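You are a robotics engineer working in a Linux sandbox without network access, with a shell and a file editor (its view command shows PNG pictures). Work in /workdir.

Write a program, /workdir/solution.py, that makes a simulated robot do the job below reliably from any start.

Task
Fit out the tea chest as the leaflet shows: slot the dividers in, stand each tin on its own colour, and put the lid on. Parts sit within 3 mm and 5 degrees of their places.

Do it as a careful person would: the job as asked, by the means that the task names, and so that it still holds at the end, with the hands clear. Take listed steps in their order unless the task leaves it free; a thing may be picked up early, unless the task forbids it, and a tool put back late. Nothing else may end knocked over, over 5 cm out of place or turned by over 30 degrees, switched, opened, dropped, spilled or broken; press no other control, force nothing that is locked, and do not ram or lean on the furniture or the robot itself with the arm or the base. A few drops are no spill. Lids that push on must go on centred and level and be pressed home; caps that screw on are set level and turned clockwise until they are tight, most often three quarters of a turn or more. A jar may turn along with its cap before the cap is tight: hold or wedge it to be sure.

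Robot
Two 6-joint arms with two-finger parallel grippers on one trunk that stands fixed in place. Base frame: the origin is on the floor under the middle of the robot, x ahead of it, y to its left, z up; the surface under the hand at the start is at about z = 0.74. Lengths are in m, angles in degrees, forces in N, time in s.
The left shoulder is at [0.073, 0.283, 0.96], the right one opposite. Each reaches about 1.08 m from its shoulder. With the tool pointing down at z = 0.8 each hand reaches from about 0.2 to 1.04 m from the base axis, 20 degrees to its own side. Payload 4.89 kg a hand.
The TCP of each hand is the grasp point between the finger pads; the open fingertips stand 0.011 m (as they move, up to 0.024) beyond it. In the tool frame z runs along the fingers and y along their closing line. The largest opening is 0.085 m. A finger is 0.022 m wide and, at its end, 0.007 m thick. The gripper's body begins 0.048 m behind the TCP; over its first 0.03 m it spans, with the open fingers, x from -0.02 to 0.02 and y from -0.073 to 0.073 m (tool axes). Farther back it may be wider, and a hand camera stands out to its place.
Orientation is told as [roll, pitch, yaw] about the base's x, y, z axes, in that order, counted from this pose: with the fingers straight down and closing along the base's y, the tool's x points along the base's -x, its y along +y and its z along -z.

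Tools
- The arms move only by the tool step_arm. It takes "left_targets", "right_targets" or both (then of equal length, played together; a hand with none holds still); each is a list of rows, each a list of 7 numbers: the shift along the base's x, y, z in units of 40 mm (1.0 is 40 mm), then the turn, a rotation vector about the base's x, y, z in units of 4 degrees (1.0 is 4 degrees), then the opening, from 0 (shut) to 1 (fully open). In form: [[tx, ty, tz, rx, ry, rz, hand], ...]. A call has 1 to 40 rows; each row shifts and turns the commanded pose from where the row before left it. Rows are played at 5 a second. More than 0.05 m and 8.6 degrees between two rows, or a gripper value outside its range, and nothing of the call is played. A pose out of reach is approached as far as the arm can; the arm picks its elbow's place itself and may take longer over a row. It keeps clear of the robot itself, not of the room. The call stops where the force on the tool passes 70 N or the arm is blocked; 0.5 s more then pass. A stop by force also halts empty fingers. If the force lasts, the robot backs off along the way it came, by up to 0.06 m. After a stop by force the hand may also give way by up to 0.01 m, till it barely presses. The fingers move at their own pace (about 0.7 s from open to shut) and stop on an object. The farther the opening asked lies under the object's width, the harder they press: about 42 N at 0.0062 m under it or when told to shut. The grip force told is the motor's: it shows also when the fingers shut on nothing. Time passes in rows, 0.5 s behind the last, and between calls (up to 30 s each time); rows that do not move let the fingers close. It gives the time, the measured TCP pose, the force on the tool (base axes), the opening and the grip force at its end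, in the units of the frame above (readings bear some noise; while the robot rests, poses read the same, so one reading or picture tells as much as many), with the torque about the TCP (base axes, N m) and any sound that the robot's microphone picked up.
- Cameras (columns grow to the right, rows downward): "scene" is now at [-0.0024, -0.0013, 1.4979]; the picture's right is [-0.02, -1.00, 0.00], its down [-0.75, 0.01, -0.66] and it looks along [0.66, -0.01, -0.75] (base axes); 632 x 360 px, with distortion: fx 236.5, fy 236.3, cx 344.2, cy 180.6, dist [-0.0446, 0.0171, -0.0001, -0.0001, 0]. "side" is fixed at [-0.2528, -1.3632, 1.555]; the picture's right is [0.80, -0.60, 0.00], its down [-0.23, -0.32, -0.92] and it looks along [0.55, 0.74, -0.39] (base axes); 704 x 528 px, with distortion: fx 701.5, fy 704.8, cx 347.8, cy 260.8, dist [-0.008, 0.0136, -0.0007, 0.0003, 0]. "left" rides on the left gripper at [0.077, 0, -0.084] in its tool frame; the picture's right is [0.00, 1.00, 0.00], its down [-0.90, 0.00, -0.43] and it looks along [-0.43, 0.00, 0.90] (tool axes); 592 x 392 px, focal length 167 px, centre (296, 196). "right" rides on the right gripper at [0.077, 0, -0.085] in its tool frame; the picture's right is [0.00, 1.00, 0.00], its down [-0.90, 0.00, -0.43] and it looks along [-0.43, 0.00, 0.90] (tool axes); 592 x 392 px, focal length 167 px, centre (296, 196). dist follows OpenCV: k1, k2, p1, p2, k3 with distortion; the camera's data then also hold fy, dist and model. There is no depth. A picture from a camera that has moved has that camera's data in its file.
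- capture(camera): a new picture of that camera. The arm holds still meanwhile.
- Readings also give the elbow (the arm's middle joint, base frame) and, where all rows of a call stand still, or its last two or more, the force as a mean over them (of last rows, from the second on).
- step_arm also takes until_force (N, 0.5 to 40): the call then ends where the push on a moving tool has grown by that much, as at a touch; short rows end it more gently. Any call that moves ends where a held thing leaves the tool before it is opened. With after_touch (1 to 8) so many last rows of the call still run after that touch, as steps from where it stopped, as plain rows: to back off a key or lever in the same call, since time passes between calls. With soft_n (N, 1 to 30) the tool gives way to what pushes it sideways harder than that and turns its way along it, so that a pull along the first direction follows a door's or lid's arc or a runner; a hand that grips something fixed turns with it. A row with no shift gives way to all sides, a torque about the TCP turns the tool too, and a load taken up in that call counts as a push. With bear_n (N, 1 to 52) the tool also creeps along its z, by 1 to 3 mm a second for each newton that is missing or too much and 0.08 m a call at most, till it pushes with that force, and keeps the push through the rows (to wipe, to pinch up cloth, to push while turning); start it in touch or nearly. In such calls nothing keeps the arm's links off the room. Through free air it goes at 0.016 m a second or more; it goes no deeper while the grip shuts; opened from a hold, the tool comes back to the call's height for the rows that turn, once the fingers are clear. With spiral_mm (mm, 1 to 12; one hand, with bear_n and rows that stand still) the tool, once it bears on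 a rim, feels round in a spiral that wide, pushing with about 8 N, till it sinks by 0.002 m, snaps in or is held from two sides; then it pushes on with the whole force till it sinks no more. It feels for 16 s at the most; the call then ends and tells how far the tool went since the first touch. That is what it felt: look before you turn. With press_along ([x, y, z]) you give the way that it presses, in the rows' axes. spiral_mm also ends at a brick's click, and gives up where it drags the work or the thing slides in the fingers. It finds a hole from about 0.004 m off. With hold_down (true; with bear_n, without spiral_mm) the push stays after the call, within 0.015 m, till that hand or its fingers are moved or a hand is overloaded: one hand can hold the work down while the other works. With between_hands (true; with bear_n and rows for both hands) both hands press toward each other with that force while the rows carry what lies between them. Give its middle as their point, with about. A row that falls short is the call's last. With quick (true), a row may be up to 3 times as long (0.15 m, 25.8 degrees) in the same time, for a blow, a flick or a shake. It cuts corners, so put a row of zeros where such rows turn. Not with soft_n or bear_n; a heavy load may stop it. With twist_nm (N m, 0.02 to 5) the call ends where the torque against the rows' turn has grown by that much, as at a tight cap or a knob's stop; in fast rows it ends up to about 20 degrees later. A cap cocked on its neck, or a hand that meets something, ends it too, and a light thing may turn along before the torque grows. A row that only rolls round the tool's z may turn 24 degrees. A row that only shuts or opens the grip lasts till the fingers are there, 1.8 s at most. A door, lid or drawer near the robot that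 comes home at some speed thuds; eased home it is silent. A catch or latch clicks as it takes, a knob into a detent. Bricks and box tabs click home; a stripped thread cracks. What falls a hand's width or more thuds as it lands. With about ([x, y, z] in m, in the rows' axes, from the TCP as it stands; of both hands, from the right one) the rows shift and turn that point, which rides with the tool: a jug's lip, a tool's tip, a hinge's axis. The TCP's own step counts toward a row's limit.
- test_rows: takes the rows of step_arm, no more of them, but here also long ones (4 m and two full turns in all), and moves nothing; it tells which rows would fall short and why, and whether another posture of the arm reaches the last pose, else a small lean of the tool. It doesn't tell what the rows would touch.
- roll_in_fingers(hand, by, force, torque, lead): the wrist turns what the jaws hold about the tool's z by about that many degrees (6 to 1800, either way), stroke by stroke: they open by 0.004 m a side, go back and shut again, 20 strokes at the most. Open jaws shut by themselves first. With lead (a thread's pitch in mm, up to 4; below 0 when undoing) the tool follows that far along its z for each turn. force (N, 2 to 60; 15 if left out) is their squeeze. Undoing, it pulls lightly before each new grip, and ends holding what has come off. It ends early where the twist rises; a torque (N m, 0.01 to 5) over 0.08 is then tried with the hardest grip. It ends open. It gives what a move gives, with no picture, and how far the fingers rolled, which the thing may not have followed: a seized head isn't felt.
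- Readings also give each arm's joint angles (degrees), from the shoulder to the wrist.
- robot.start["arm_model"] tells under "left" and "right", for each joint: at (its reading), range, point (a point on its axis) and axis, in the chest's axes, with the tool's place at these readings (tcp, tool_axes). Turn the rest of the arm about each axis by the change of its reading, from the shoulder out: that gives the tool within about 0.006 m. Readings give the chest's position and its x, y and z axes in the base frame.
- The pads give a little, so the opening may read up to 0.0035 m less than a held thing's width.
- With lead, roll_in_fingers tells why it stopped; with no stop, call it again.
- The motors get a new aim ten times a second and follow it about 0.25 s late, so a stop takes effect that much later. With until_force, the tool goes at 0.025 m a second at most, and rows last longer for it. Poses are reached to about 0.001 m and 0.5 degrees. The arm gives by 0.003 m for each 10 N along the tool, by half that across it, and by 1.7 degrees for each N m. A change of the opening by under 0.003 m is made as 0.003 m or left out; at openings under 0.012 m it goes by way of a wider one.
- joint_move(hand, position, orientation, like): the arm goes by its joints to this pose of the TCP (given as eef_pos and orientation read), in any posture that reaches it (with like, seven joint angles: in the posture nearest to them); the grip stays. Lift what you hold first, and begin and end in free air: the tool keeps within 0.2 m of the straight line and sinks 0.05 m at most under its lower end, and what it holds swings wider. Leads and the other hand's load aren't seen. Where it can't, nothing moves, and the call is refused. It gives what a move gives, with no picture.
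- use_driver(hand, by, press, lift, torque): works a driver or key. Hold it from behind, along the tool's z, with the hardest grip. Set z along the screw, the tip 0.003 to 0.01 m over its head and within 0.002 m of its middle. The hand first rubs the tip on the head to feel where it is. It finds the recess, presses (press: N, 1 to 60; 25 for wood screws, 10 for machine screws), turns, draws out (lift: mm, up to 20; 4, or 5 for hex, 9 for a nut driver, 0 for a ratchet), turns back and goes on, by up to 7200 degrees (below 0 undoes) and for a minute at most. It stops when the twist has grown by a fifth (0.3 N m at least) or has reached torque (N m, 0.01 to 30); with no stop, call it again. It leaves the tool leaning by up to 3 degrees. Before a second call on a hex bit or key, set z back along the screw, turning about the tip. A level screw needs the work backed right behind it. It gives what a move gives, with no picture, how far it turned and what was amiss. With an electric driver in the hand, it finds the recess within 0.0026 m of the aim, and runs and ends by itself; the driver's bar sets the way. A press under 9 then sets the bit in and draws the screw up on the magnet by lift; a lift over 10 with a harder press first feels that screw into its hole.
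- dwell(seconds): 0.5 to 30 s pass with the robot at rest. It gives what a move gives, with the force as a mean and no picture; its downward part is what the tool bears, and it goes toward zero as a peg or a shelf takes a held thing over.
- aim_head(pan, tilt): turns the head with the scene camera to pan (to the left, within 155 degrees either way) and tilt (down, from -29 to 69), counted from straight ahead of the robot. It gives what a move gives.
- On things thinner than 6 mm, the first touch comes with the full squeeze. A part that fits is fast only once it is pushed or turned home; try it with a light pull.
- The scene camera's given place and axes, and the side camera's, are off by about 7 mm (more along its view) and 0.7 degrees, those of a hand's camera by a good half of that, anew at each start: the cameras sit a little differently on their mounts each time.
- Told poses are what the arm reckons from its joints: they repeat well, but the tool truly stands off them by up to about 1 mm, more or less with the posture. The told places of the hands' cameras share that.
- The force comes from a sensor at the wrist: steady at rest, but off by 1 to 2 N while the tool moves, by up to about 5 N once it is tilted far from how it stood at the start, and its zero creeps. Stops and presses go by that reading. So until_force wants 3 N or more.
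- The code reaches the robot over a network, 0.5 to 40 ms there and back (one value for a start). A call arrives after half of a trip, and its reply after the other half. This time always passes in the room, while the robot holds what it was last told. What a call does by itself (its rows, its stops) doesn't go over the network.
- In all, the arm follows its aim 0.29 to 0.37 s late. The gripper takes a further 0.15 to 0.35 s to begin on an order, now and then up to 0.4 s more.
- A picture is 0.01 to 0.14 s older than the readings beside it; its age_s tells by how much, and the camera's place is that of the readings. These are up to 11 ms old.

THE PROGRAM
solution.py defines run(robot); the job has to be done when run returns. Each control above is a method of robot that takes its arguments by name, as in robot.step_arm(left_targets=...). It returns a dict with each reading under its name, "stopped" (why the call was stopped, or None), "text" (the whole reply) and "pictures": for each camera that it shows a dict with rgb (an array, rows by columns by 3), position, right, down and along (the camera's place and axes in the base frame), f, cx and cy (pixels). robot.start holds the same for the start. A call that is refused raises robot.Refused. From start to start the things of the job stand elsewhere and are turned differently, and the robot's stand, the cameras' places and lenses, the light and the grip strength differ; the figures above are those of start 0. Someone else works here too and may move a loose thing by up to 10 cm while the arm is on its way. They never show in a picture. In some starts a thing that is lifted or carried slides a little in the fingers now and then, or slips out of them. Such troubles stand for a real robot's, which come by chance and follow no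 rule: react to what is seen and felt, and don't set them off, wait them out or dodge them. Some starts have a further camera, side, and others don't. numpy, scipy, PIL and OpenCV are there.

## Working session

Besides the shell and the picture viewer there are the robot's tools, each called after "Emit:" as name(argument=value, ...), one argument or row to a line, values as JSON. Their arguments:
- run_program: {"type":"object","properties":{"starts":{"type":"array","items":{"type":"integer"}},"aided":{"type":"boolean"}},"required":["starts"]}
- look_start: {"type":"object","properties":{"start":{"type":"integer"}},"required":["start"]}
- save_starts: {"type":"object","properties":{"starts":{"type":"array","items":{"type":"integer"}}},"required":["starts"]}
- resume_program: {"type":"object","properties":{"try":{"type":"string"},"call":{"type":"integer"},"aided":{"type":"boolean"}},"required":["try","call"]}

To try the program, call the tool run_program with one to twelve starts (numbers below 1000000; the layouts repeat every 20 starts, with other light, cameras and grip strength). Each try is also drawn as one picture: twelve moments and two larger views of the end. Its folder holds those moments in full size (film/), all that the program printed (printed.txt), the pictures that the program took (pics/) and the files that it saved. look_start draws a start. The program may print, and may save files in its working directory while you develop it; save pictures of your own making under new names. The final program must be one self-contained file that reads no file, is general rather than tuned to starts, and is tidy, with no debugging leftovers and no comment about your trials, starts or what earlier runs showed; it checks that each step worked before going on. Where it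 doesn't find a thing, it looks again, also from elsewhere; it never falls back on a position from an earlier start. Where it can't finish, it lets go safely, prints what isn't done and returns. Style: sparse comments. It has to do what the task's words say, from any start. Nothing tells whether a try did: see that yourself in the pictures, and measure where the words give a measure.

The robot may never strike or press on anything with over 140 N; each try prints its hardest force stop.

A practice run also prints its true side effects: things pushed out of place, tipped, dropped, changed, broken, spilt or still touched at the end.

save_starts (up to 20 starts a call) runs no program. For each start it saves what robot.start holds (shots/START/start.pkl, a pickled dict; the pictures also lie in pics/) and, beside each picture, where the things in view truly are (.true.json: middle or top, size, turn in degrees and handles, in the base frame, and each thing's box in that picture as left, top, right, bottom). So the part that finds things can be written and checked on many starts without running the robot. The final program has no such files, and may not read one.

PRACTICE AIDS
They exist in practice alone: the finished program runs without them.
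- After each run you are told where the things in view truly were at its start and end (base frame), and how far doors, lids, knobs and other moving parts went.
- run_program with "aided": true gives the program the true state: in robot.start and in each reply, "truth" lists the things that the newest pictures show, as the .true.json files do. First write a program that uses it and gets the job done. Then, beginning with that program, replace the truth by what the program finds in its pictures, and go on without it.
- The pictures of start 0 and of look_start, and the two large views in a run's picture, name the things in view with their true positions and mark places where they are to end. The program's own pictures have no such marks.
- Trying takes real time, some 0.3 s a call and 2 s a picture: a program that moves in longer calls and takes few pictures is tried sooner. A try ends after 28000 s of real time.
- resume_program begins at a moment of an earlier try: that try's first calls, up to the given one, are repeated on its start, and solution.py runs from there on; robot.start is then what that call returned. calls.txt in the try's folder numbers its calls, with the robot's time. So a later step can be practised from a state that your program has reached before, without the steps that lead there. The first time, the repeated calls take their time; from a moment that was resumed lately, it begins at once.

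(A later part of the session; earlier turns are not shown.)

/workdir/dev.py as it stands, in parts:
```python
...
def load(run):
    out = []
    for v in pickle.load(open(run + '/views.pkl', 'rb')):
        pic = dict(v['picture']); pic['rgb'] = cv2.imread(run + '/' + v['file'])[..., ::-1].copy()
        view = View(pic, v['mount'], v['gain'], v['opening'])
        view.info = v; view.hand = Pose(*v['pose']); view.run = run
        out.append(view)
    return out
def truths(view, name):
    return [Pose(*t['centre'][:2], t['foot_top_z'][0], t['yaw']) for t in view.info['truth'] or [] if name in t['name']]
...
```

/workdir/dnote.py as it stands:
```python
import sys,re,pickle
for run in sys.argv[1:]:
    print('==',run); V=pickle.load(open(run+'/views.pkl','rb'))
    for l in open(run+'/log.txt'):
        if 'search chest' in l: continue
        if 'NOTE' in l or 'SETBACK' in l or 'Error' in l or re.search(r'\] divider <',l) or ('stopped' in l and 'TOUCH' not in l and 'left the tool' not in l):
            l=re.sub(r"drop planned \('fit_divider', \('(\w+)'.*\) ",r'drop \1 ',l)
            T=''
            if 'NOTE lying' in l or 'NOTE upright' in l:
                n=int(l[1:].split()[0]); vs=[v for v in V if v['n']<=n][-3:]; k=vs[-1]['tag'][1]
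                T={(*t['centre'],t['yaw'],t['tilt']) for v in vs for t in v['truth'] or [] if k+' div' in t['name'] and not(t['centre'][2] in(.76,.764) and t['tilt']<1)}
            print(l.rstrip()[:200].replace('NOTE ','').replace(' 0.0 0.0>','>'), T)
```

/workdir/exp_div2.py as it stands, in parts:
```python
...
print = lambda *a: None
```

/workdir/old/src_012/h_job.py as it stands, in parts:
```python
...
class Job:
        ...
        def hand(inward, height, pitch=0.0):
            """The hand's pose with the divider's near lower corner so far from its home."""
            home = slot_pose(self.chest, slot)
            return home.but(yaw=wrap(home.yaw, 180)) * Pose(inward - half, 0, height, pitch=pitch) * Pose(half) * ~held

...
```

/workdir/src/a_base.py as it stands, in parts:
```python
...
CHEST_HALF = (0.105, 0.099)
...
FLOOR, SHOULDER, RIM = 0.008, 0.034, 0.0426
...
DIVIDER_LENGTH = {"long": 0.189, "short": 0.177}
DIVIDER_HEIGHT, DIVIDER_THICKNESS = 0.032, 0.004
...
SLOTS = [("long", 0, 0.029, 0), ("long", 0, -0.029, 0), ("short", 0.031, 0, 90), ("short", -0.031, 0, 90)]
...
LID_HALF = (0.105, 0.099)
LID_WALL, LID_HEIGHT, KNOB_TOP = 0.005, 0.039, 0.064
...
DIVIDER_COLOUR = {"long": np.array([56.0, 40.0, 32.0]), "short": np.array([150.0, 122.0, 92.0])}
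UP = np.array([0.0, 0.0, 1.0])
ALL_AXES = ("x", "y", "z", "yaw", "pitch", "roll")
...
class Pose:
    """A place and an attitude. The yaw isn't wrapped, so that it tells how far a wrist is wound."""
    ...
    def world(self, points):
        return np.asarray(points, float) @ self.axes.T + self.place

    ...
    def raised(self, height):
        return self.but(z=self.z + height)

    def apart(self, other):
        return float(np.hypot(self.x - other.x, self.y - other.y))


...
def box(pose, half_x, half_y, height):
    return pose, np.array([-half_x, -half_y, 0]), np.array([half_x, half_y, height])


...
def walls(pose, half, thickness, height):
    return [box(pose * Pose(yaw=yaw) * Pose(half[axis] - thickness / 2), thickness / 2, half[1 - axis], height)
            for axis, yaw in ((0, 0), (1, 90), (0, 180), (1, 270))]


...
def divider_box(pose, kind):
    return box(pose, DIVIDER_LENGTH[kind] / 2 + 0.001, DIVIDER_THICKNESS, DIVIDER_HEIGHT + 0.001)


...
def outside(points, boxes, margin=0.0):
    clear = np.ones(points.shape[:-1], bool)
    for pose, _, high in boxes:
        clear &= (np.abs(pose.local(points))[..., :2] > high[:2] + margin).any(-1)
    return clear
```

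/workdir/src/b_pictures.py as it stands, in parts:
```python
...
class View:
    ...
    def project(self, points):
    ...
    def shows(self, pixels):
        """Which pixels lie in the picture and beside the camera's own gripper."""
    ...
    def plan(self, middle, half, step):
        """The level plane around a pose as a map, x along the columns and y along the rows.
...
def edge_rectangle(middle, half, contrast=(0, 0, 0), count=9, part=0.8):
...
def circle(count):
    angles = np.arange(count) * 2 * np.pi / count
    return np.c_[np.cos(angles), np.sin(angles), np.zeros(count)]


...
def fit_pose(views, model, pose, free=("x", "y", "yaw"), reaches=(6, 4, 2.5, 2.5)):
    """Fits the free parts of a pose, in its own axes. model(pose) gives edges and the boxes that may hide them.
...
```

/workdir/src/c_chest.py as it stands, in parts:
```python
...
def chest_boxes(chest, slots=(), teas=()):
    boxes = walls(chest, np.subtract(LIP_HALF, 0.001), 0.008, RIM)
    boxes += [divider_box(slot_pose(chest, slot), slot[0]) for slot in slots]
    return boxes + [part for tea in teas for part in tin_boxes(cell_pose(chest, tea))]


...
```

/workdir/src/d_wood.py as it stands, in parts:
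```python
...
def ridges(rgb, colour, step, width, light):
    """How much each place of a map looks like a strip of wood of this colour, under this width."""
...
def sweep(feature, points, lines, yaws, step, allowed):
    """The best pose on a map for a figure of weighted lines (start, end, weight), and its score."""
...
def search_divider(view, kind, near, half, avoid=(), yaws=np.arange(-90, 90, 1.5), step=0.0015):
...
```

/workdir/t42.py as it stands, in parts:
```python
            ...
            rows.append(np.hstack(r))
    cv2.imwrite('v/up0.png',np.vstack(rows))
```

```bash
cd /workdir; python3 dnote.py runs/033_* | grep -v "\] divider <\|slipped out" | cut -c1-200
```

```text
== runs/033_start0
[37 82s] drop long 53.8967 
[53 103s] upright <611.1 -44.4 766.6 | 8.3 -5.6 -0.2> 0.9306 {(0.617, -0.043, 0.784, 8.0, 6)}
[71 141s] fitted ('long', 0, 0.029, 0) 
[76 155s] SETBACK the long divider isn't where it was seen 
[85 169s] lying <586.8 -380.5 788.9 | 91.8 4.0 -1.4> 0.0418 0.003 set()
[94 204s] drop long 73.2414 
[107 222s] lying <670.4 -174.8 754.9 | 180.6 0.6 90.8> 0.3139 0.2846 set()
[129 272s] lying <669.6 -171.3 754.7 | 0.1 0.1 89.1> 0.3121 0.4497 set()
[152 333s] fitted ('long', 0, -0.029, 0) 
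[159 350s] drop short 62.4813 
[174 371s] upright <579.3 -6.5 770.5 | -82.0 8.8 -0.1> 0.8523 {(0.58, -0.007, 0.787, -82.0, 9)}
[194 416s] fitted ('short', 0.031, 0, 90) 
[209 440s] drop short 72.4787 
[227 465s] upright <644.1 -22.3 747.3 | -82.0 -0.2 0.1> 0.9659 set()
[250 514s] fitted ('short', -0.031, 0, 90) 
== runs/033_start10
[36 80s] drop long 50.2677 
[50 100s] upright <681.4 89.5 766.4 | 85.7 11.4 0.6> 0.9318 {(0.682, 0.092, 0.782, 86.0, 12)}
[62 124s] lying <681.1 249.9 756.7 | -77.8 -14.9 67.6> 0.0848 0.0532 {(0.682, 0.092, 0.782, 86.0, 12)}
[79 177s] divider not home 
[88 194s] divider not home 
[98 213s] divider not home 
[99 215s] SETBACK the long divider doesn't go into its slots 
[112 237s] upright <690.0 79.9 748.6 | 81.4 12.7 1.2> 0.4933 {(0.673, 0.087, 0.769, 81.0, 90)}
[118 252s] SETBACK the fingers met something beside the long divider 
[125 259s] upright <690.0 79.8 748.5 | 81.2 12.6 1.1> 0.4667 {(0.673, 0.087, 0.769, 81.0, 90)}
[132 275s] SETBACK the fingers met something beside the long divider 
[140 284s] upright <689.9 80.1 748.3 | 81.2 12.5 1.2> 0.5 {(0.673, 0.087, 0.769, 81.0, 90)}
[146 300s] SETBACK the fingers met something beside the long divider 
== runs/033_start12
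[35 80s] drop long 55.3097 
[51 101s] upright <564.0 17.1 749.7 | 100.7 17.6 2.1> 0.2841 {(0.57, 0.003, 0.769, 91.0, 90)}
[59 125s] lying <570.7 3.3 770.4 | 90.3 10.5 2.2> 0.3555 0.4947 {(0.57, 0.003, 0.769, 91.0, 90)}
[59 125s] pinch <571.2 58.3 781.9 | -89.7 -10.5 -2.2> 
[88 204s] fitted ('long', 0, 0.029, 0) 
[96 226s] drop long 44.461 
[111 247s] upright <658.9 8.8 782.4 | 88.0 -0.1 -0.0> 0.5795 {(0.659, 0.008, 0.799, 88.0, 0)}
[130 287s] fitted ('long', 0, -0.029, 0) 
[137 304s] drop short 69.7424 
[155 329s] upright <583.4 -19.4 747.6 | -2.1 -0.1 0.2> 0.9545 set()
[172 359s] upright <584.5 -20.0 747.6 | -2.2 -0.0 0.2> 0.9545 set()
[192 403s] fitted ('short', 0.031, 0, 90) 
[207 428s] drop short 62.5975 
[222 450s] upright <562.4 43.1 770.4 | -2.5 8.9 0.1> 0.5114 {(0.563, 0.043, 0.786, -2.0, 9)}
[241 490s] fitted ('short', -0.031, 0, 90) 
== runs/033_start15
[39 86s] drop long 43.2655 
[54 107s] upright <753.0 -4.7 781.3 | 88.9 -0.2 -0.0> 0.7273 {(0.754, -0.005, 0.799, 89.0, 0)}
[73 146s] fitted ('long', 0, 0.029, 0) 
[81 166s] drop long 31.3517 
[93 183s] upright <752.5 -2.2 781.5 | 89.1 -0.3 0.3> 0.4886 {(0.753, -0.005, 0.799, 89.0, 0)}
[105 207s] lying <467.4 201.4 746.5 | 115.5 3.5 -94.3> 0.103 0.0053 {(0.753, -0.005, 0.799, 89.0, 0)}
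[114 255s] SETBACK no long divider is to be seen 
[123 274s] upright <752.4 -2.1 787.1 | 88.9 -0.1 0.2> 0.5323 {(0.753, -0.005, 0.799, 89.0, 0)}
[144 315s] fitted ('long', 0, -0.029, 0) 
[151 334s] drop short 26.3596 
[162 349s] upright <663.2 -98.1 782.2 | -1.0 -0.4 0.0> 0.8636 {(0.664, -0.098, 0.799, -1.0, 0)}
[182 391s] fitted ('short', 0.031, 0, 90) 
[196 414s] drop short 42.3462 
[209 432s] upright <662.5 -98.3 782.0 | -1.1 -0.5 0.0> 0.9552 {(0.664, -0.099, 0.799, -1.0, 0)}
[227 469s] fitted ('short', -0.031, 0, 90) 
== runs/033_start7
[33 80s] drop long 65.0637 
[51 105s] upright <713.0 85.1 764.6 | -89.7 -11.5 -0.5> 0.7841 {(0.714, 0.089, 0.781, -89.0, 11)}
[62 125s] lying <760.6 306.2 748.1 | 235.6 -23.7 -46.8> 0.208 0.0108 {(0.714, 0.089, 0.781, -89.0, 11)}
[80 178s] SETBACK the long divider didn't come to rest on the chest's wall 
== runs/033_start9
[35 80s] drop long 31.5359 
[49 97s] upright <567.3 16.4 782.0 | 83.7 -0.1 -0.0> 0.4886 {(0.567, 0.017, 0.799, 84.0, 0)}
[69 137s] fitted ('long', 0, 0.029, 0) 
[76 156s] drop long 43.0197 
[91 177s] upright <743.1 -3.9 781.9 | 83.2 -0.1 0.0> 0.8068 {(0.743, -0.003, 0.799, 84.0, 0)}
[111 217s] fitted ('long', 0, -0.029, 0) 
[119 235s] drop short 42.5134 
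[133 253s] upright <632.8 -54.9 755.2 | -15.5 -0.3 -0.7> 0.2133 {(0.632, -0.061, 0.783, -7.0, 90)}
[144 277s] lying <631.9 -62.8 788.9 | 172.0 3.0 2.2> 0.5291 0.7468 {(0.632, -0.061, 0.783, -7.0, 90)}
[144 277s] pinch <682.3 -69.0 812.9 | -8.0 -3.0 -2.2> 
[148 295s] SETBACK the fingers missed the lying divider 
[156 303s] upright <630.1 -71.8 767.1 | 3.9 -4.7 0.8> 0.1831 {(0.63, -0.07, 0.783, -8.0, 90)}
[166 326s] lying <630.0 -72.6 788.5 | 170.5 2.9 0.4> 0.4238 0.7332 {(0.63, -0.07, 0.783, -8.0, 90)}
[166 326s] pinch <680.2 -80.8 812.4 | -9.5 -2.9 -0.4> 
[171 344s] SETBACK the fingers missed the lying divider 
[180 354s] upright <635.2 -54.9 754.5 | -10.2 -1.3 -0.2> 0.3636 {(0.631, -0.07, 0.783, -8.0, 90)}
[189 375s] lying <630.4 -72.6 788.6 | 170.0 2.6 -1.7> 0.4479 0.799 {(0.631, -0.07, 0.783, -8.0, 90)}
[189 375s] pinch <680.5 -82.1 812.2 | -10.0 -2.6 1.7> 
[194 394s] SETBACK the fingers missed the lying divider 
[202 402s] upright <636.9 -49.5 751.8 | -4.7 1.4 -0.1> 0.5 {(0.632, -0.063, 0.783, -4.0, 90)}
[206 417s] SETBACK the fingers met something beside the short divider 
```

```bash
cd /workdir; grep -n "\] divider <\|NOTE upright\|SETBACK" runs/033_start{7,10,15}/log.txt | cut -c1-150; sed -n '/^\[71 141s\]/,/^\[94 /p' runs/033_start0/log.txt | grep -v "^    \|^   [0-9]" | cut -c1-160; sed -n '/^\[62 125s\]/,$p' runs/033_start7/log.txt | cut -c1-210 | tail -32
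```

```text
runs/033_start7/log.txt:28:[30 74s] divider <714.4 -72.3 743.6 | -1.9 0.0 0.0> 0.9625 0.1717
runs/033_start7/log.txt:59:[42 95s] SETBACK a part slipped out of the right hand
runs/033_start7/log.txt:66:[51 105s] NOTE upright <713.0 85.1 764.6 | -89.7 -11.5 -0.5> 0.7841
runs/033_start7/log.txt:68:[53 113s] divider <710.1 87.6 764.0 | -90.5 -11.5 0.2> 0.4853 0.0609
runs/033_start7/log.txt:83:[67 153s] divider <713.4 -100.3 743.6 | -1.9 0.0 0.0> 0.9753 0.2782
runs/033_start7/log.txt:123:[80 178s] SETBACK the long divider didn't come to rest on the chest's wall
runs/033_start10/log.txt:31:[33 74s] divider <712.1 -76.4 744.8 | 1.1 0.0 0.0> 0.9773 0.2598
runs/033_start10/log.txt:54:[42 91s] SETBACK a part slipped out of the right hand
runs/033_start10/log.txt:60:[50 100s] NOTE upright <681.4 89.5 766.4 | 85.7 11.4 0.6> 0.9318
runs/033_start10/log.txt:62:[52 107s] divider <681.7 106.6 763.0 | 83.9 11.4 -0.4> 0.4828 0.3612
runs/033_start10/log.txt:77:[66 151s] divider <712.9 -104.0 744.8 | 1.2 0.0 0.0> 0.9773 0.2567
runs/033_start10/log.txt:162:[99 215s] SETBACK the long divider doesn't go into its slots
runs/033_start10/log.txt:178:[112 237s] NOTE upright <690.0 79.9 748.6 | 81.4 12.7 1.2> 0.4933
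runs/033_start10/log.txt:180:[114 246s] divider <695.4 97.5 744.5 | 81.0 12.7 -0.1> 0.5085 0.1007
runs/033_start10/log.txt:182:[116 248s] divider <693.1 95.7 744.9 | 81.1 12.7 -0.1> 0.4773 0.1788
runs/033_start10/log.txt:186:[118 252s] SETBACK the fingers met something beside the long divider
runs/033_start10/log.txt:191:[125 259s] NOTE upright <690.0 79.8 748.5 | 81.2 12.6 1.1> 0.4667
runs/033_start10/log.txt:193:[127 268s] divider <692.6 94.1 745.2 | 80.9 12.6 -0.1> 0.589 0.1644
runs/033_start10/log.txt:195:[129 270s] divider <694.7 95.1 744.9 | 79.6 12.6 -0.4> 0.5254 0.0909
runs/033_start10/log.txt:200:[132 275s] SETBACK the fingers met something beside the long divider
runs/033_start10/log.txt:206:[140 284s] NOTE upright <689.9 80.1 748.3 | 81.2 12.5 1.2> 0.5
runs/033_start10/log.txt:208:[142 295s] divider <692.6 94.4 745.1 | 80.9 12.5 -0.1> 0.5857 0.1304
runs/033_start10/log.txt:210:[144 297s] divider <692.8 95.5 744.9 | 80.9 12.5 -0.1> 0.5467 0.1478
runs/033_start10/log.txt:214:[146 300s] SETBACK the fingers met something beside the long divider
runs/033_start15/log.txt:34:[36 80s] divider <692.6 -206.6 742.8 | -21.0 0.0 0.0> 0.8553 0.1031
runs/033_start15/log.txt:54:[45 97s] SETBACK a part slipped out of the right hand
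runs/033_start15/log.txt:61:[54 107s] NOTE upright <753.0 -4.7 781.3 | 88.9 -0.2 -0.0> 0.7273
runs/033_start15/log.txt:63:[56 115s] divider <751.5 -4.3 781.3 | 89.7 -0.2 -0.0> 0.5455 0.1189
runs/033_start15/log.txt:107:[78 160s] divider <682.3 -232.6 742.8 | -21.1 0.0 0.0> 0.7955 0.1255
runs/033_start15/log.txt:121:[85 174s] SETBACK a part slipped out of the right hand
runs/033_start15/log.txt:127:[93 183s] NOTE upright <752.5 -2.2 781.5 | 89.1 -0.3 0.3> 0.4886
runs/033_start15/log.txt:129:[95 190s] divider <751.7 -4.3 781.5 | 89.4 -0.3 -0.0> 0.3953 0.1127
runs/033_start15/log.txt:158:[114 255s] SETBACK no long divider is to be seen
runs/033_start15/log.txt:165:[123 274s] NOTE upright <752.4 -2.1 787.1 | 88.9 -0.1 0.2> 0.5323
runs/033_start15/log.txt:167:[125 282s] divider <751.7 -7.4 787.1 | 88.6 -0.1 0.0> 0.6462 0.071
runs/033_start15/log.txt:210:[148 328s] divider <671.9 -257.7 742.8 | -20.9 0.0 0.0> 0.6769 0.415
runs/033_start15/log.txt:225:[154 341s] SETBACK a part slipped out of the right hand
runs/033_start15/log.txt:231:[162 349s] NOTE upright <663.2 -98.1 782.2 | -1.0 -0.4 0.0> 0.8636
runs/033_start15/log.txt:233:[164 359s] divider <663.3 -97.9 782.2 | -1.0 -0.4 0.0> 0.9589 0.2189
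runs/033_start15/log.txt:275:[186 400s] divider <661.8 -284.1 742.8 | -21.0 0.0 0.0> 0.6769 0.3965
runs/033_start15/log.txt:282:[192 407s] divider <661.6 -284.2 742.8 | -21.0 0.0 0.0> 0.5432 0.3711
runs/033_start15/log.txt:300:[201 423s] SETBACK a part slipped out of the right hand
runs/033_start15/log.txt:306:[209 432s] NOTE upright <662.5 -98.3 782.0 | -1.1 -0.5 0.0> 0.9552
runs/033_start15/log.txt:308:[211 439s] divider <662.9 -98.2 782.0 | -0.9 -0.5 -0.0> 0.9846 0.1527
[71 141s] slot ('long', 0, 0.029, 0) <-0.0 0.0 0.0 | -0.1 0.0 0.0> 1.0
[71 141s] NOTE fitted ('long', 0, 0.029, 0)
[73 144s] lid <672.9 -378.0 743.8 | -89.7 0.0 0.0> 0.7489 0.8883
[73 144s] search divider long <596.5 -173.7 743.8 | 0.0 0.0 0.0> 0.495
[73 144s] search divider short <671.5 -229.2 743.8 | 0.0 0.0 0.0> 0.9391
[73 144s] search divider short <671.5 -257.7 743.8 | 0.0 0.0 0.0> 0.9157
[76 155s] divider <590.4 -173.2 743.8 | 0.1 0.0 0.0> 0.3438 0.0
[76 155s] SETBACK the long divider isn't where it was seen
[85 169s] NOTE lying <586.8 -380.5 788.9 | 91.8 4.0 -1.4> 0.0418 0.003
[89 187s] lid <673.1 -378.1 743.8 | -89.7 0.0 0.0> 0.7454 0.8564
[89 187s] search divider long <596.5 -173.7 743.8 | 0.0 0.0 0.0> 0.501
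[89 187s] search divider short <673.0 -257.7 743.8 | 0.0 0.0 0.0> 0.9547
[89 187s] search divider short <671.5 -229.2 743.8 | 0.0 0.0 0.0> 0.9407
[91 198s] divider <576.4 -173.1 743.8 | 0.1 0.0 0.0> 0.5 -0.0
[91 198s] gap -0.1004
[94 204s] NOTE drop planned ('fit_divider', ('long', 0, -0.029, 0)) 73.2414
      TRUTH oolong tin ([0.731, 0.394, 0.772], -107.0, 0)
        HELD ('long divider', <0.4 0.2 -19.7 | 0.3 -0.3 -0.1>, 'tilt', 1)
   73 r 3r [0.7735, 0.0922, 0.8357] [0.1, 0.0, -89.3] w 0.0041 32.2 F [-0.8, -0.2, 0.9] [0.01, -0.14, -0.01] ERR -0.0 -0.3 0.5 0.1 0.0 0.1
      TRUTH long divider ([0.764, 0.17, 0.775], -47.0, 72)
        HELD ('long divider', <0.2 0.5 -19.7 | 0.3 0.0 -0.1>, 'tilt', 0)
[74 166s] chest <687.5 91.8 739.6 | -87.4 0.0 0.0> 0.1862
   75 r 16r [0.6902, 0.0908, 0.9157] [-0.1, 0.2, 0.1] w 0.0041 31.6 F [0.4, 1.2, 0.4] [-0.17, 0.04, -0.02] ERR -1.1 -0.7 0.1 0.1 0.2 -0.1
      TRUTH long divider ([0.691, 0.091, 0.897], 0.0, 1)
        HELD ('long divider', <0.9 0.2 -18.7 | -0.1 -0.2 0.1>, 'tilt', 1)
   76 r 3r [0.6912, 0.0909, 0.9156] [-0.1, 0.2, 0.0] w 0.0041 32.2 F [-0.2, 0.4, 0.0] [-0.05, -0.05, -0.01] ERR -0.1 -0.6 -0.0 0.0 0.2 -0.1
        HELD ('long divider', <0.9 0.1 -19.6 | -0.0 -0.2 0.1>, 'tilt', 1)
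[77 171s] NOTE search chest <706.3 155.5 739.6 | -84.0 0.0 0.0> 0.899
[77 171s] chest <707.0 155.7 739.6 | -81.0 0.0 0.0> 0.8299
   78 r 13r [0.7694, 0.1541, 0.8357] [0.0, -0.1, -80.7] w 0.0041 31.8 F [-0.2, 0.2, 0.6] [-0.04, -0.07, -0.01] ERR 0.3 0.6 0.5 0.3 -0.1 0.0
      TRUTH long divider ([0.77, 0.153, 0.816], -81.0, 0)
        HELD ('long divider', <1.1 0.4 -19.7 | -0.3 0.1 -0.0>, 'tilt', 0)
[79 175s] chest <706.0 156.6 739.6 | -81.1 0.0 0.0> 0.7439
   80 r 17r [0.7769, 0.1588, 0.822] [0.2, 0.1, -81.2] w 0.0041 32.2 F [-0.8, 1.4, 0.3] [-0.21, -0.12, 0.01] right hand out of reach, approached as far as the arm can: row 7 (row 7: joint 3 at its end (1 is at t
      TRUTH long divider ([0.777, 0.158, 0.803], -81.0, 1)
        HELD ('long divider', <0.8 -0.1 -19.0 | 0.2 -0.1 -0.2>, 'tilt', 1)
[80 178s] SETBACK the long divider didn't come to rest on the chest's wall
   81 r 26r [0.6954, -0.112, 0.8543] [-0.1, 0.1, -1.8] w 0.0041 32.6 F [-0.7, -0.1, 1.1] [-0.01, -0.11, 0.01] ERR -18.0 -11.7 24.7 0.1 0.1 -0.1
      TRUTH long divider ([0.696, -0.112, 0.835], -2.0, 0)
        HELD ('long divider', <0.6 0.1 -19.3 | -0.2 -0.1 0.1>, 'tilt', 0)
   82 r 7r [0.7134, -0.1008, 0.8292] [0.4, 0.2, -1.8] w 0.0041 32.0 F [-0.9, 1.3, 0.5] [-0.17, -0.13, 0.01] ERR 0.0 -0.5 -0.4 0.1 0.2 0.4
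      TRUTH long divider ([0.715, -0.101, 0.81], -2.0, 1)
        HELD ('long divider', <1.7 -0.3 -19.2 | -0.2 -0.2 -0.4>, 'tilt', 1)
   83 r 16r [0.7137, -0.1008, 0.7792] [0.4, 0.1, -1.8] w 0.0041 32.0 F [-0.3, 0.2, 1.6] [-0.01, -0.17, 0.02] stopped in row 16 (right hand): TOUCH ERR 0.3 -0.5 0.1 0.1 0.1 0.4
        HELD ('long divider', <1.3 0.7 -19.2 | -0.2 -0.1 -0.4>, 'tilt', 0)
   84 r 3r [0.7137, -0.1007, 0.7792] [0.0, 0.0, -1.8] w 0.0141 0.0 F [-0.2, 0.4, 0.7] [-0.05, -0.04, 0.02] ERR 0.3 -0.4 0.1 0.1 0.0 -0.0
   85 r 6r [0.7134, -0.1007, 0.8802] [0.0, -0.1, -1.8] w 0.0141 0.0 F [0.0, 0.3, -0.3] [-0.05, 0.0, -0.02] ERR 0.0 -0.4 0.6 0.1 -0.1 -0.0
   86 r 15r [0.47, -0.3303, 1.0101] [0.1, 0.0, -0.3] w 0.0851 0.0 F [-0.6, 1.1, 1.3] [-0.17, -0.1, 0.02] ERR 0.0 -0.3 0.5 -0.3 0.0 0.1
```

```bash
cd /workdir; cat > t47.py <<'E'
from dev import *
vs={v.info['n']:v for v in load('runs/033_start0')}
ims=[]
def show(v,pts=None,crop=(slice(20,260),slice(130,470)),s=2.5):
    im=np.clip(v.rgb[...,::-1]*1.6,0,255).astype(np.uint8); im=cv2.resize(im,None,fx=s,fy=s,interpolation=cv2.INTER_CUBIC)
    if pts is not None:
        for u in v.project(pts): cv2.circle(im,tuple(np.int32((u+.5)*s)),2,(0,0,255),-1)
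    return im[int(crop[0].start*s):int(crop[0].stop*s),int(crop[1].start*s):int(crop[1].stop*s)]
ims.append(show(vs[73])); 
pts,rgb,valid=vs[73].plan(Pose(.67,-.2,.7438+.032),.15,.0015)
r=ridges(rgb,DIVIDER_COLOUR['long'],.0015,.018,.5)
im=cv2.resize(np.dstack([np.uint8(r*255)]*3).transpose(1,0,2),(850,600)); ims.append(im)
vs=[v for v in load('runs/033_start9') if v.info['n']<=144][-4:]
p=Pose(.6319,-.0628,.7889,172,3,2.2)
for v in (vs[0],vs[2]): ims.append(show(v,p.world(edge_rectangle(UP*.002,(.0885,.016),count=12,part=1)[:,:3])))
cv2.imwrite('v/up0.png',np.vstack([np.hstack(ims[:2]),np.hstack(ims[2:])]))
E
python3 t47.py;  sed -n '/^\[144 277s\] NOTE pinch/,/^\[148/p' runs/033_start9/log.txt | cut -c1-200
```

```text
[144 277s] NOTE pinch <682.3 -69.0 812.9 | -8.0 -3.0 -2.2>
   145 r 17r [0.6801, -0.0668, 0.8574] [-2.3, -2.9, -7.9] w 0.0403 0.1 F [-0.1, 0.6, -0.2] [-0.1, 0.0, 0.03] ERR -0.1 0.2 -0.4 0.1 0.1 -0.1
   146 r 17r [0.6815, -0.0681, 0.8078] [-2.3, -2.8, -7.8] w 0.0403 0.1 F [-0.2, 0.1, -0.7] [-0.01, -0.03, 0.02] ERR -1.0 1.1 -0.1 0.2 0.2 -0.1
   147 r 3r [0.6816, -0.0681, 0.8082] [-2.3, -2.8, -7.9] w 0.0 20.6 F [0.2, 0.6, 0.4] [-0.05, -0.01, 0.01] ERR -0.9 1.1 0.3 0.1 0.2 -0.1
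      TRUTH tea chest ([0.655, -0.001, 0.761], -98.0, 0)
      TRUTH long divider ([0.683, -0.005, 0.764], 82.0, 0)
      TRUTH short divider ([0.63, -0.073, 0.783], -8.0, 90)
      TRUTH long divider ([0.626, 0.003, 0.764], 82.0, 0)
        HELD ('short divider', <-51.6 -11.0 -23.2 | 0.0 2.8 2.3>, 'tilt', 90)
   148 r 3r [0.6815, -0.0681, 0.8082] [-2.3, -2.8, -7.9] w 0.0399 0.0 F [-0.8, 0.6, -0.6] [-0.09, -0.1, 0.0] ERR -1.0 1.1 0.3 0.1 0.2 -0.1
      TRUTH short divider ([0.63, -0.07, 0.783], -8.0, 90)
[148 295s] SETBACK the fingers missed the lying divider
```

View /workdir/v/up0.png

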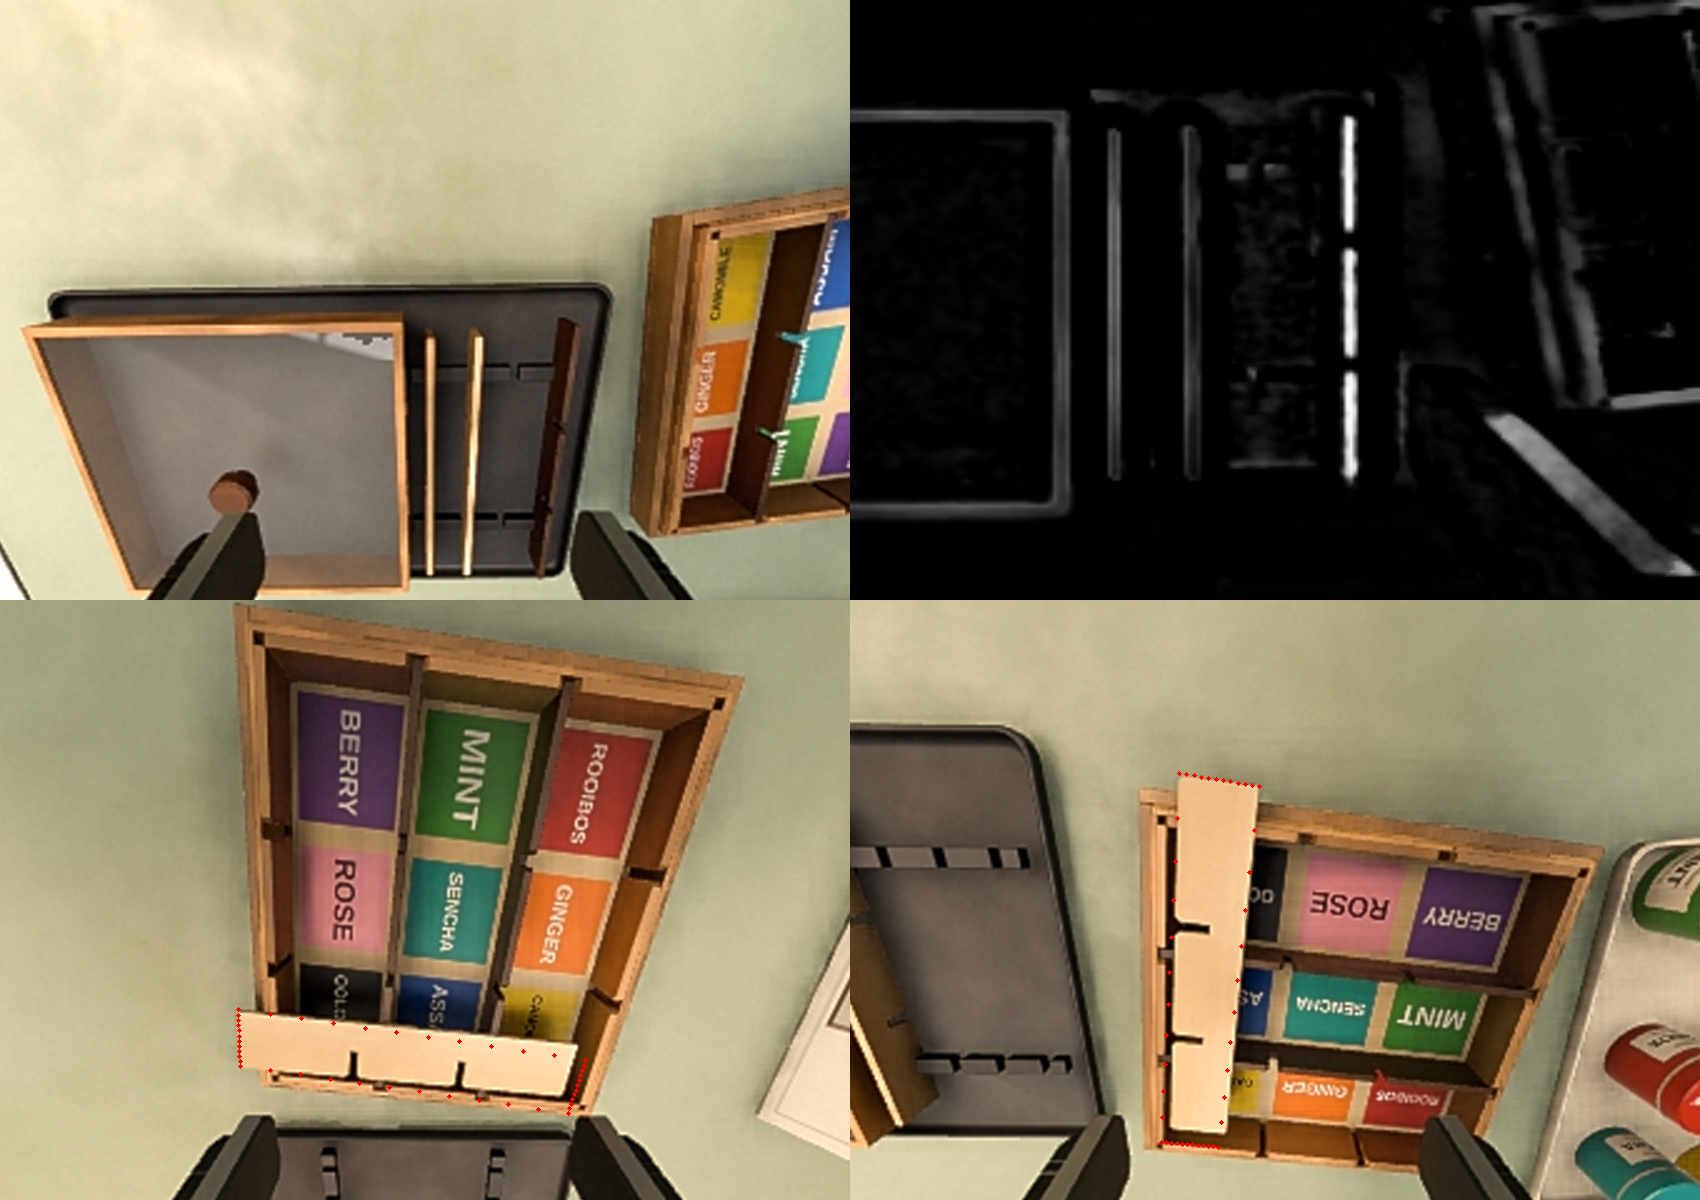

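```bash
cd /workdir; cat > t48.py <<'E'
from dev import *
vs={v.info['n']:v for v in load('runs/033_start0')}
v=vs[73]; print(v.opening, v.hand)
chest=truths(v,'tea chest')[0]; lid=Pose(.6729,-.378,.7438,-89.7)
near=Pose(.61,chest.y-.25,.7438)
print(search_divider(v,'long',near,.2,[box(chest,*CHEST_HALF,RIM),box(lid,*LID_HALF,LID_HEIGHT)]))
P=np.linspace((.58,-.173,.776),(.765,-.173,.776),12); print(v.shows(v.project(P)), v.project(P))
vs=[v for v in load('runs/033_start9') if v.info['n']<=144][-4:]
chest=truths(vs[0],'tea chest')[0]; boxes=walls(chest,CHEST_HALF,.014,RIM)+chest_boxes(chest,SLOTS[:2])
p=Pose(.6319,-.0628,.7889,172,3,2.2); half=(.0885,.016)
edges = edge_rectangle(UP * DIVIDER_THICKNESS / 2, half, count=24, part=0.9)
for g in [p]+[p*Pose(0,y,z) for y in (-.003,.003) for z in (-.005,0,.005)]:
    print(*fit_pose(vs, lambda _: (edges, boxes), g, ALL_AXES, (4, 2.5, 2.5)), *fit_pose(vs, lambda _: (edges, boxes), g, ALL_AXES, (6,4, 2.5, 2.5)))
E
python3 t48.py
```

```text
0.0851 <607.2 -265.0 935.9 | -0.1 0.2 -0.2>
(<596.5 -173.5 743.8 | 0.0 0.0 0.0>, 0.49511414766311646)
[ True  True  True  True  True  True  True False False False False False] [[361.2579 151.5372]
 [359.4342 163.2602]
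 [357.7151 174.3112]
 [356.0918 184.7463]
 [354.5565 194.6157]
 [353.1022 203.9642]
 [351.7227 212.8318]
 [350.4124 221.2549]
 [349.1662 229.266 ]
 [347.9795 236.8946]
 [346.8481 244.1674]
 [345.7683 251.1089]]
<632.4 -62.8 789.0 | 172.1 3.0 2.0> 0.2962962962962963 <632.4 -61.5 782.8 | 173.0 -1.5 -0.0> 0.7108433734939759
<632.4 -61.5 782.8 | 173.0 -1.5 -0.0> 0.7108433734939759 <632.4 -61.5 782.8 | 173.0 -1.5 -0.0> 0.7108433734939759
<632.6 -60.6 789.1 | 173.8 3.0 0.5> 0.15384615384615385 <632.4 -61.5 782.8 | 173.0 -1.5 -0.0> 0.7108433734939759
<632.6 -60.6 789.1 | 173.8 3.0 -0.0> 0.14285714285714285 <632.4 -62.8 788.9 | 172.1 3.0 2.1> 0.2962962962962963
<632.4 -61.5 782.8 | 173.0 -1.5 -0.0> 0.7108433734939759 <632.4 -61.5 782.8 | 173.0 -1.5 -0.0> 0.7108433734939759
<632.4 -62.8 789.0 | 172.1 3.0 2.1> 0.30864197530864196 <632.4 -61.5 782.8 | 173.0 -1.5 -0.0> 0.7108433734939759
<632.4 -62.8 789.0 | 172.1 2.9 2.4> 0.30864197530864196 <632.4 -62.8 788.9 | 172.1 3.0 2.0> 0.30864197530864196
```

```bash
cd /workdir; cat > t49.py <<'E'
from dev import *
def search2(view, kind, near, half, avoid=(), fill=0.3, yaws=np.arange(-30, 30, 1.5), step=0.0015):
    points, rgb, valid = view.plan(near.raised(DIVIDER_HEIGHT), half + 0.1, step)
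    clear = outside(points, avoid, 0.004)
    end = DIVIDER_LENGTH[kind] / 2
    lines = [((-end, 0), (end, 0), 1)]
    lines += [((side * (end + 0.002), 0), (side * (end + 0.009), 0), -0.15) for side in (-1, 1)]
    allowed = clear & (np.abs(points - near.place)[..., :2] < half).all(-1)
    strips = np.where(valid,ridges(rgb, DIVIDER_COLOUR[kind], step, 0.018, 0.5),fill) * clear
    pose, score = sweep(strips, points, lines, yaws, step, allowed)
    return pose.raised(-DIVIDER_HEIGHT), score
part=int(sys.argv[1]); R=[]
runs=sorted(glob.glob('runs/02[4-9]_*')+glob.glob('runs/03[1-3]_*'))
for run in runs[part::2]:
    try: vs=load(run)
    except Exception: continue
    vs=[v for v in vs if v.info['tag'][0]=='find divider' and v.info['truth'] and abs(v.hand.x-.607)<.004][:5]
    for v in vs:
        ch=truths(v,'tea chest'); lid=truths(v,'glazed lid')
        if not ch or not lid: continue
        kind=v.info['tag'][1]
        T=[p for p in truths(v,kind+' divider') if abs(p.z-.744)<.001 and outside(p.place,[box(ch[0],*CHEST_HALF,RIM)])]
        av=[box(ch[0],*CHEST_HALF,RIM),box(lid[0],*LID_HALF,LID_HEIGHT)]; near=Pose(.61,v.hand.y,.744)
        row=[]
        for fill in (0,.3):
            found=[]
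            for i in range(len(T)+1):
                p,s=search2(v,kind,near,.2,av+[divider_box(o,kind) for o in found],fill); found.append(p)
                e=min([p.apart(t) for t in T],default=1)*1000
                row.append((fill,i<len(T),s,e))
                if i<len(T) and (e>12 or s<.5) or i==len(T) and s>.4: print(run[5:],v.info['n'],kind,fill,'real' if i<len(T) else 'none',i,len(T),'%.2f %.0f'%(s,e),flush=True)
        R+=row
R=np.array(R)
for fill in (0,.3):
    r=R[R[:,0]==fill]; a=r[r[:,1]==1]; b=r[r[:,1]==0]
    print(fill,len(a),np.percentile(a[:,2],[0,5,50]),np.percentile(a[:,3],[50,95,100]),np.percentile(b[:,2],[50,95,100]))
E
python3 t49.py 0 > v/a.txt & python3 t49.py 1 > v/b.txt; wait; cat v/a.txt v/b.txt | tail -70
```

```text
024_start16 61 long 0 none 0 0 0.71 1000
024_start16 61 long 0.3 none 0 0 0.71 1000
025_start14 56 long 0 none 1 1 0.62 48
025_start14 56 long 0.3 none 1 1 0.62 48
025_start14 77 long 0 none 0 0 0.62 1000
025_start14 77 long 0.3 none 0 0 0.62 1000
025_start14 251 long 0 none 0 0 0.70 1000
025_start14 251 long 0.3 none 0 0 0.65 1000
025_start14 266 long 0 none 0 0 0.70 1000
025_start14 266 long 0.3 none 0 0 0.66 1000
026_start14 99 long 0 none 0 0 0.59 1000
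026_start14 99 long 0.3 none 0 0 0.59 1000
026_start5 198 short 0 real 0 1 0.92 56
026_start5 198 short 0 none 1 1 0.78 0
026_start5 198 short 0.3 real 0 1 0.92 56
026_start5 198 short 0.3 none 1 1 0.78 0
027_start1 55 long 0.3 none 1 1 0.44 53
027_start1 80 long 0.3 none 0 0 0.42 1000
027_start1 98 long 0.3 none 0 0 0.43 1000
027_start18 222 short 0 none 1 1 0.93 133
027_start18 222 short 0.3 none 1 1 0.93 133
031_start0 29 long 0 real 1 2 0.49 61
031_start0 72 long 0 real 0 1 0.50 77
032_start7 29 long 0 none 2 2 0.41 55
032_start7 29 long 0.3 none 2 2 0.41 55
0 121 [0.4933 0.7105 0.825 ] [ 1.8028  7.433  77.0053] [0.2033 0.658  0.9335]
0.3 121 [0.6174 0.7162 0.825 ] [ 1.6553  6.     56.3916] [0.2998 0.6357 0.9335]
024_start11 82 short 0 real 0 1 0.91 111
024_start11 82 short 0 none 1 1 0.90 1
024_start11 82 short 0.3 real 0 1 0.91 111
024_start11 82 short 0.3 none 1 1 0.90 1
024_start11 105 short 0 none 1 1 0.92 110
024_start11 105 short 0.3 none 1 1 0.92 110
024_start17 111 short 0 none 0 0 0.95 1000
024_start17 111 short 0.3 none 0 0 0.95 1000
024_start19 82 short 0 real 0 1 0.97 79
024_start19 82 short 0 none 1 1 0.94 2
024_start19 82 short 0.3 real 0 1 0.97 79
024_start19 82 short 0.3 none 1 1 0.94 2
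024_start19 104 short 0 real 0 1 0.95 81
024_start19 104 short 0 none 1 1 0.91 2
024_start19 104 short 0.3 real 0 1 0.95 81
024_start19 104 short 0.3 none 1 1 0.91 2
025_start8 160 short 0 none 1 1 0.89 77
025_start8 160 short 0.3 none 1 1 0.89 77
026_start3 194 short 0 real 0 1 0.88 96
026_start3 194 short 0 none 1 1 0.87 2
026_start3 194 short 0.3 real 0 1 0.89 96
026_start3 194 short 0.3 none 1 1 0.87 2
026_start8 152 short 0 none 1 1 0.84 76
026_start8 152 short 0.3 none 1 1 0.84 76
027_start16 179 short 0 real 0 1 0.96 71
027_start16 179 short 0 none 1 1 0.95 1
027_start16 179 short 0.3 real 0 1 0.96 71
027_start16 179 short 0.3 none 1 1 0.95 1
027_start7 214 short 0 none 0 0 0.41 1000
027_start7 214 short 0.3 none 0 0 0.56 1000
033_start0 30 long 0 real 1 2 0.51 65
033_start0 73 long 0 real 0 1 0.50 76
033_start0 89 long 0 real 0 1 0.50 80
0 135 [0.4951 0.6504 0.832 ] [  2.0396  66.8103 110.5882] [0.2134 0.9037 0.9547]
0.3 135 [0.6169 0.684  0.832 ] [  1.9849   7.5281 110.5882] [0.2997 0.9037 0.9547]
```

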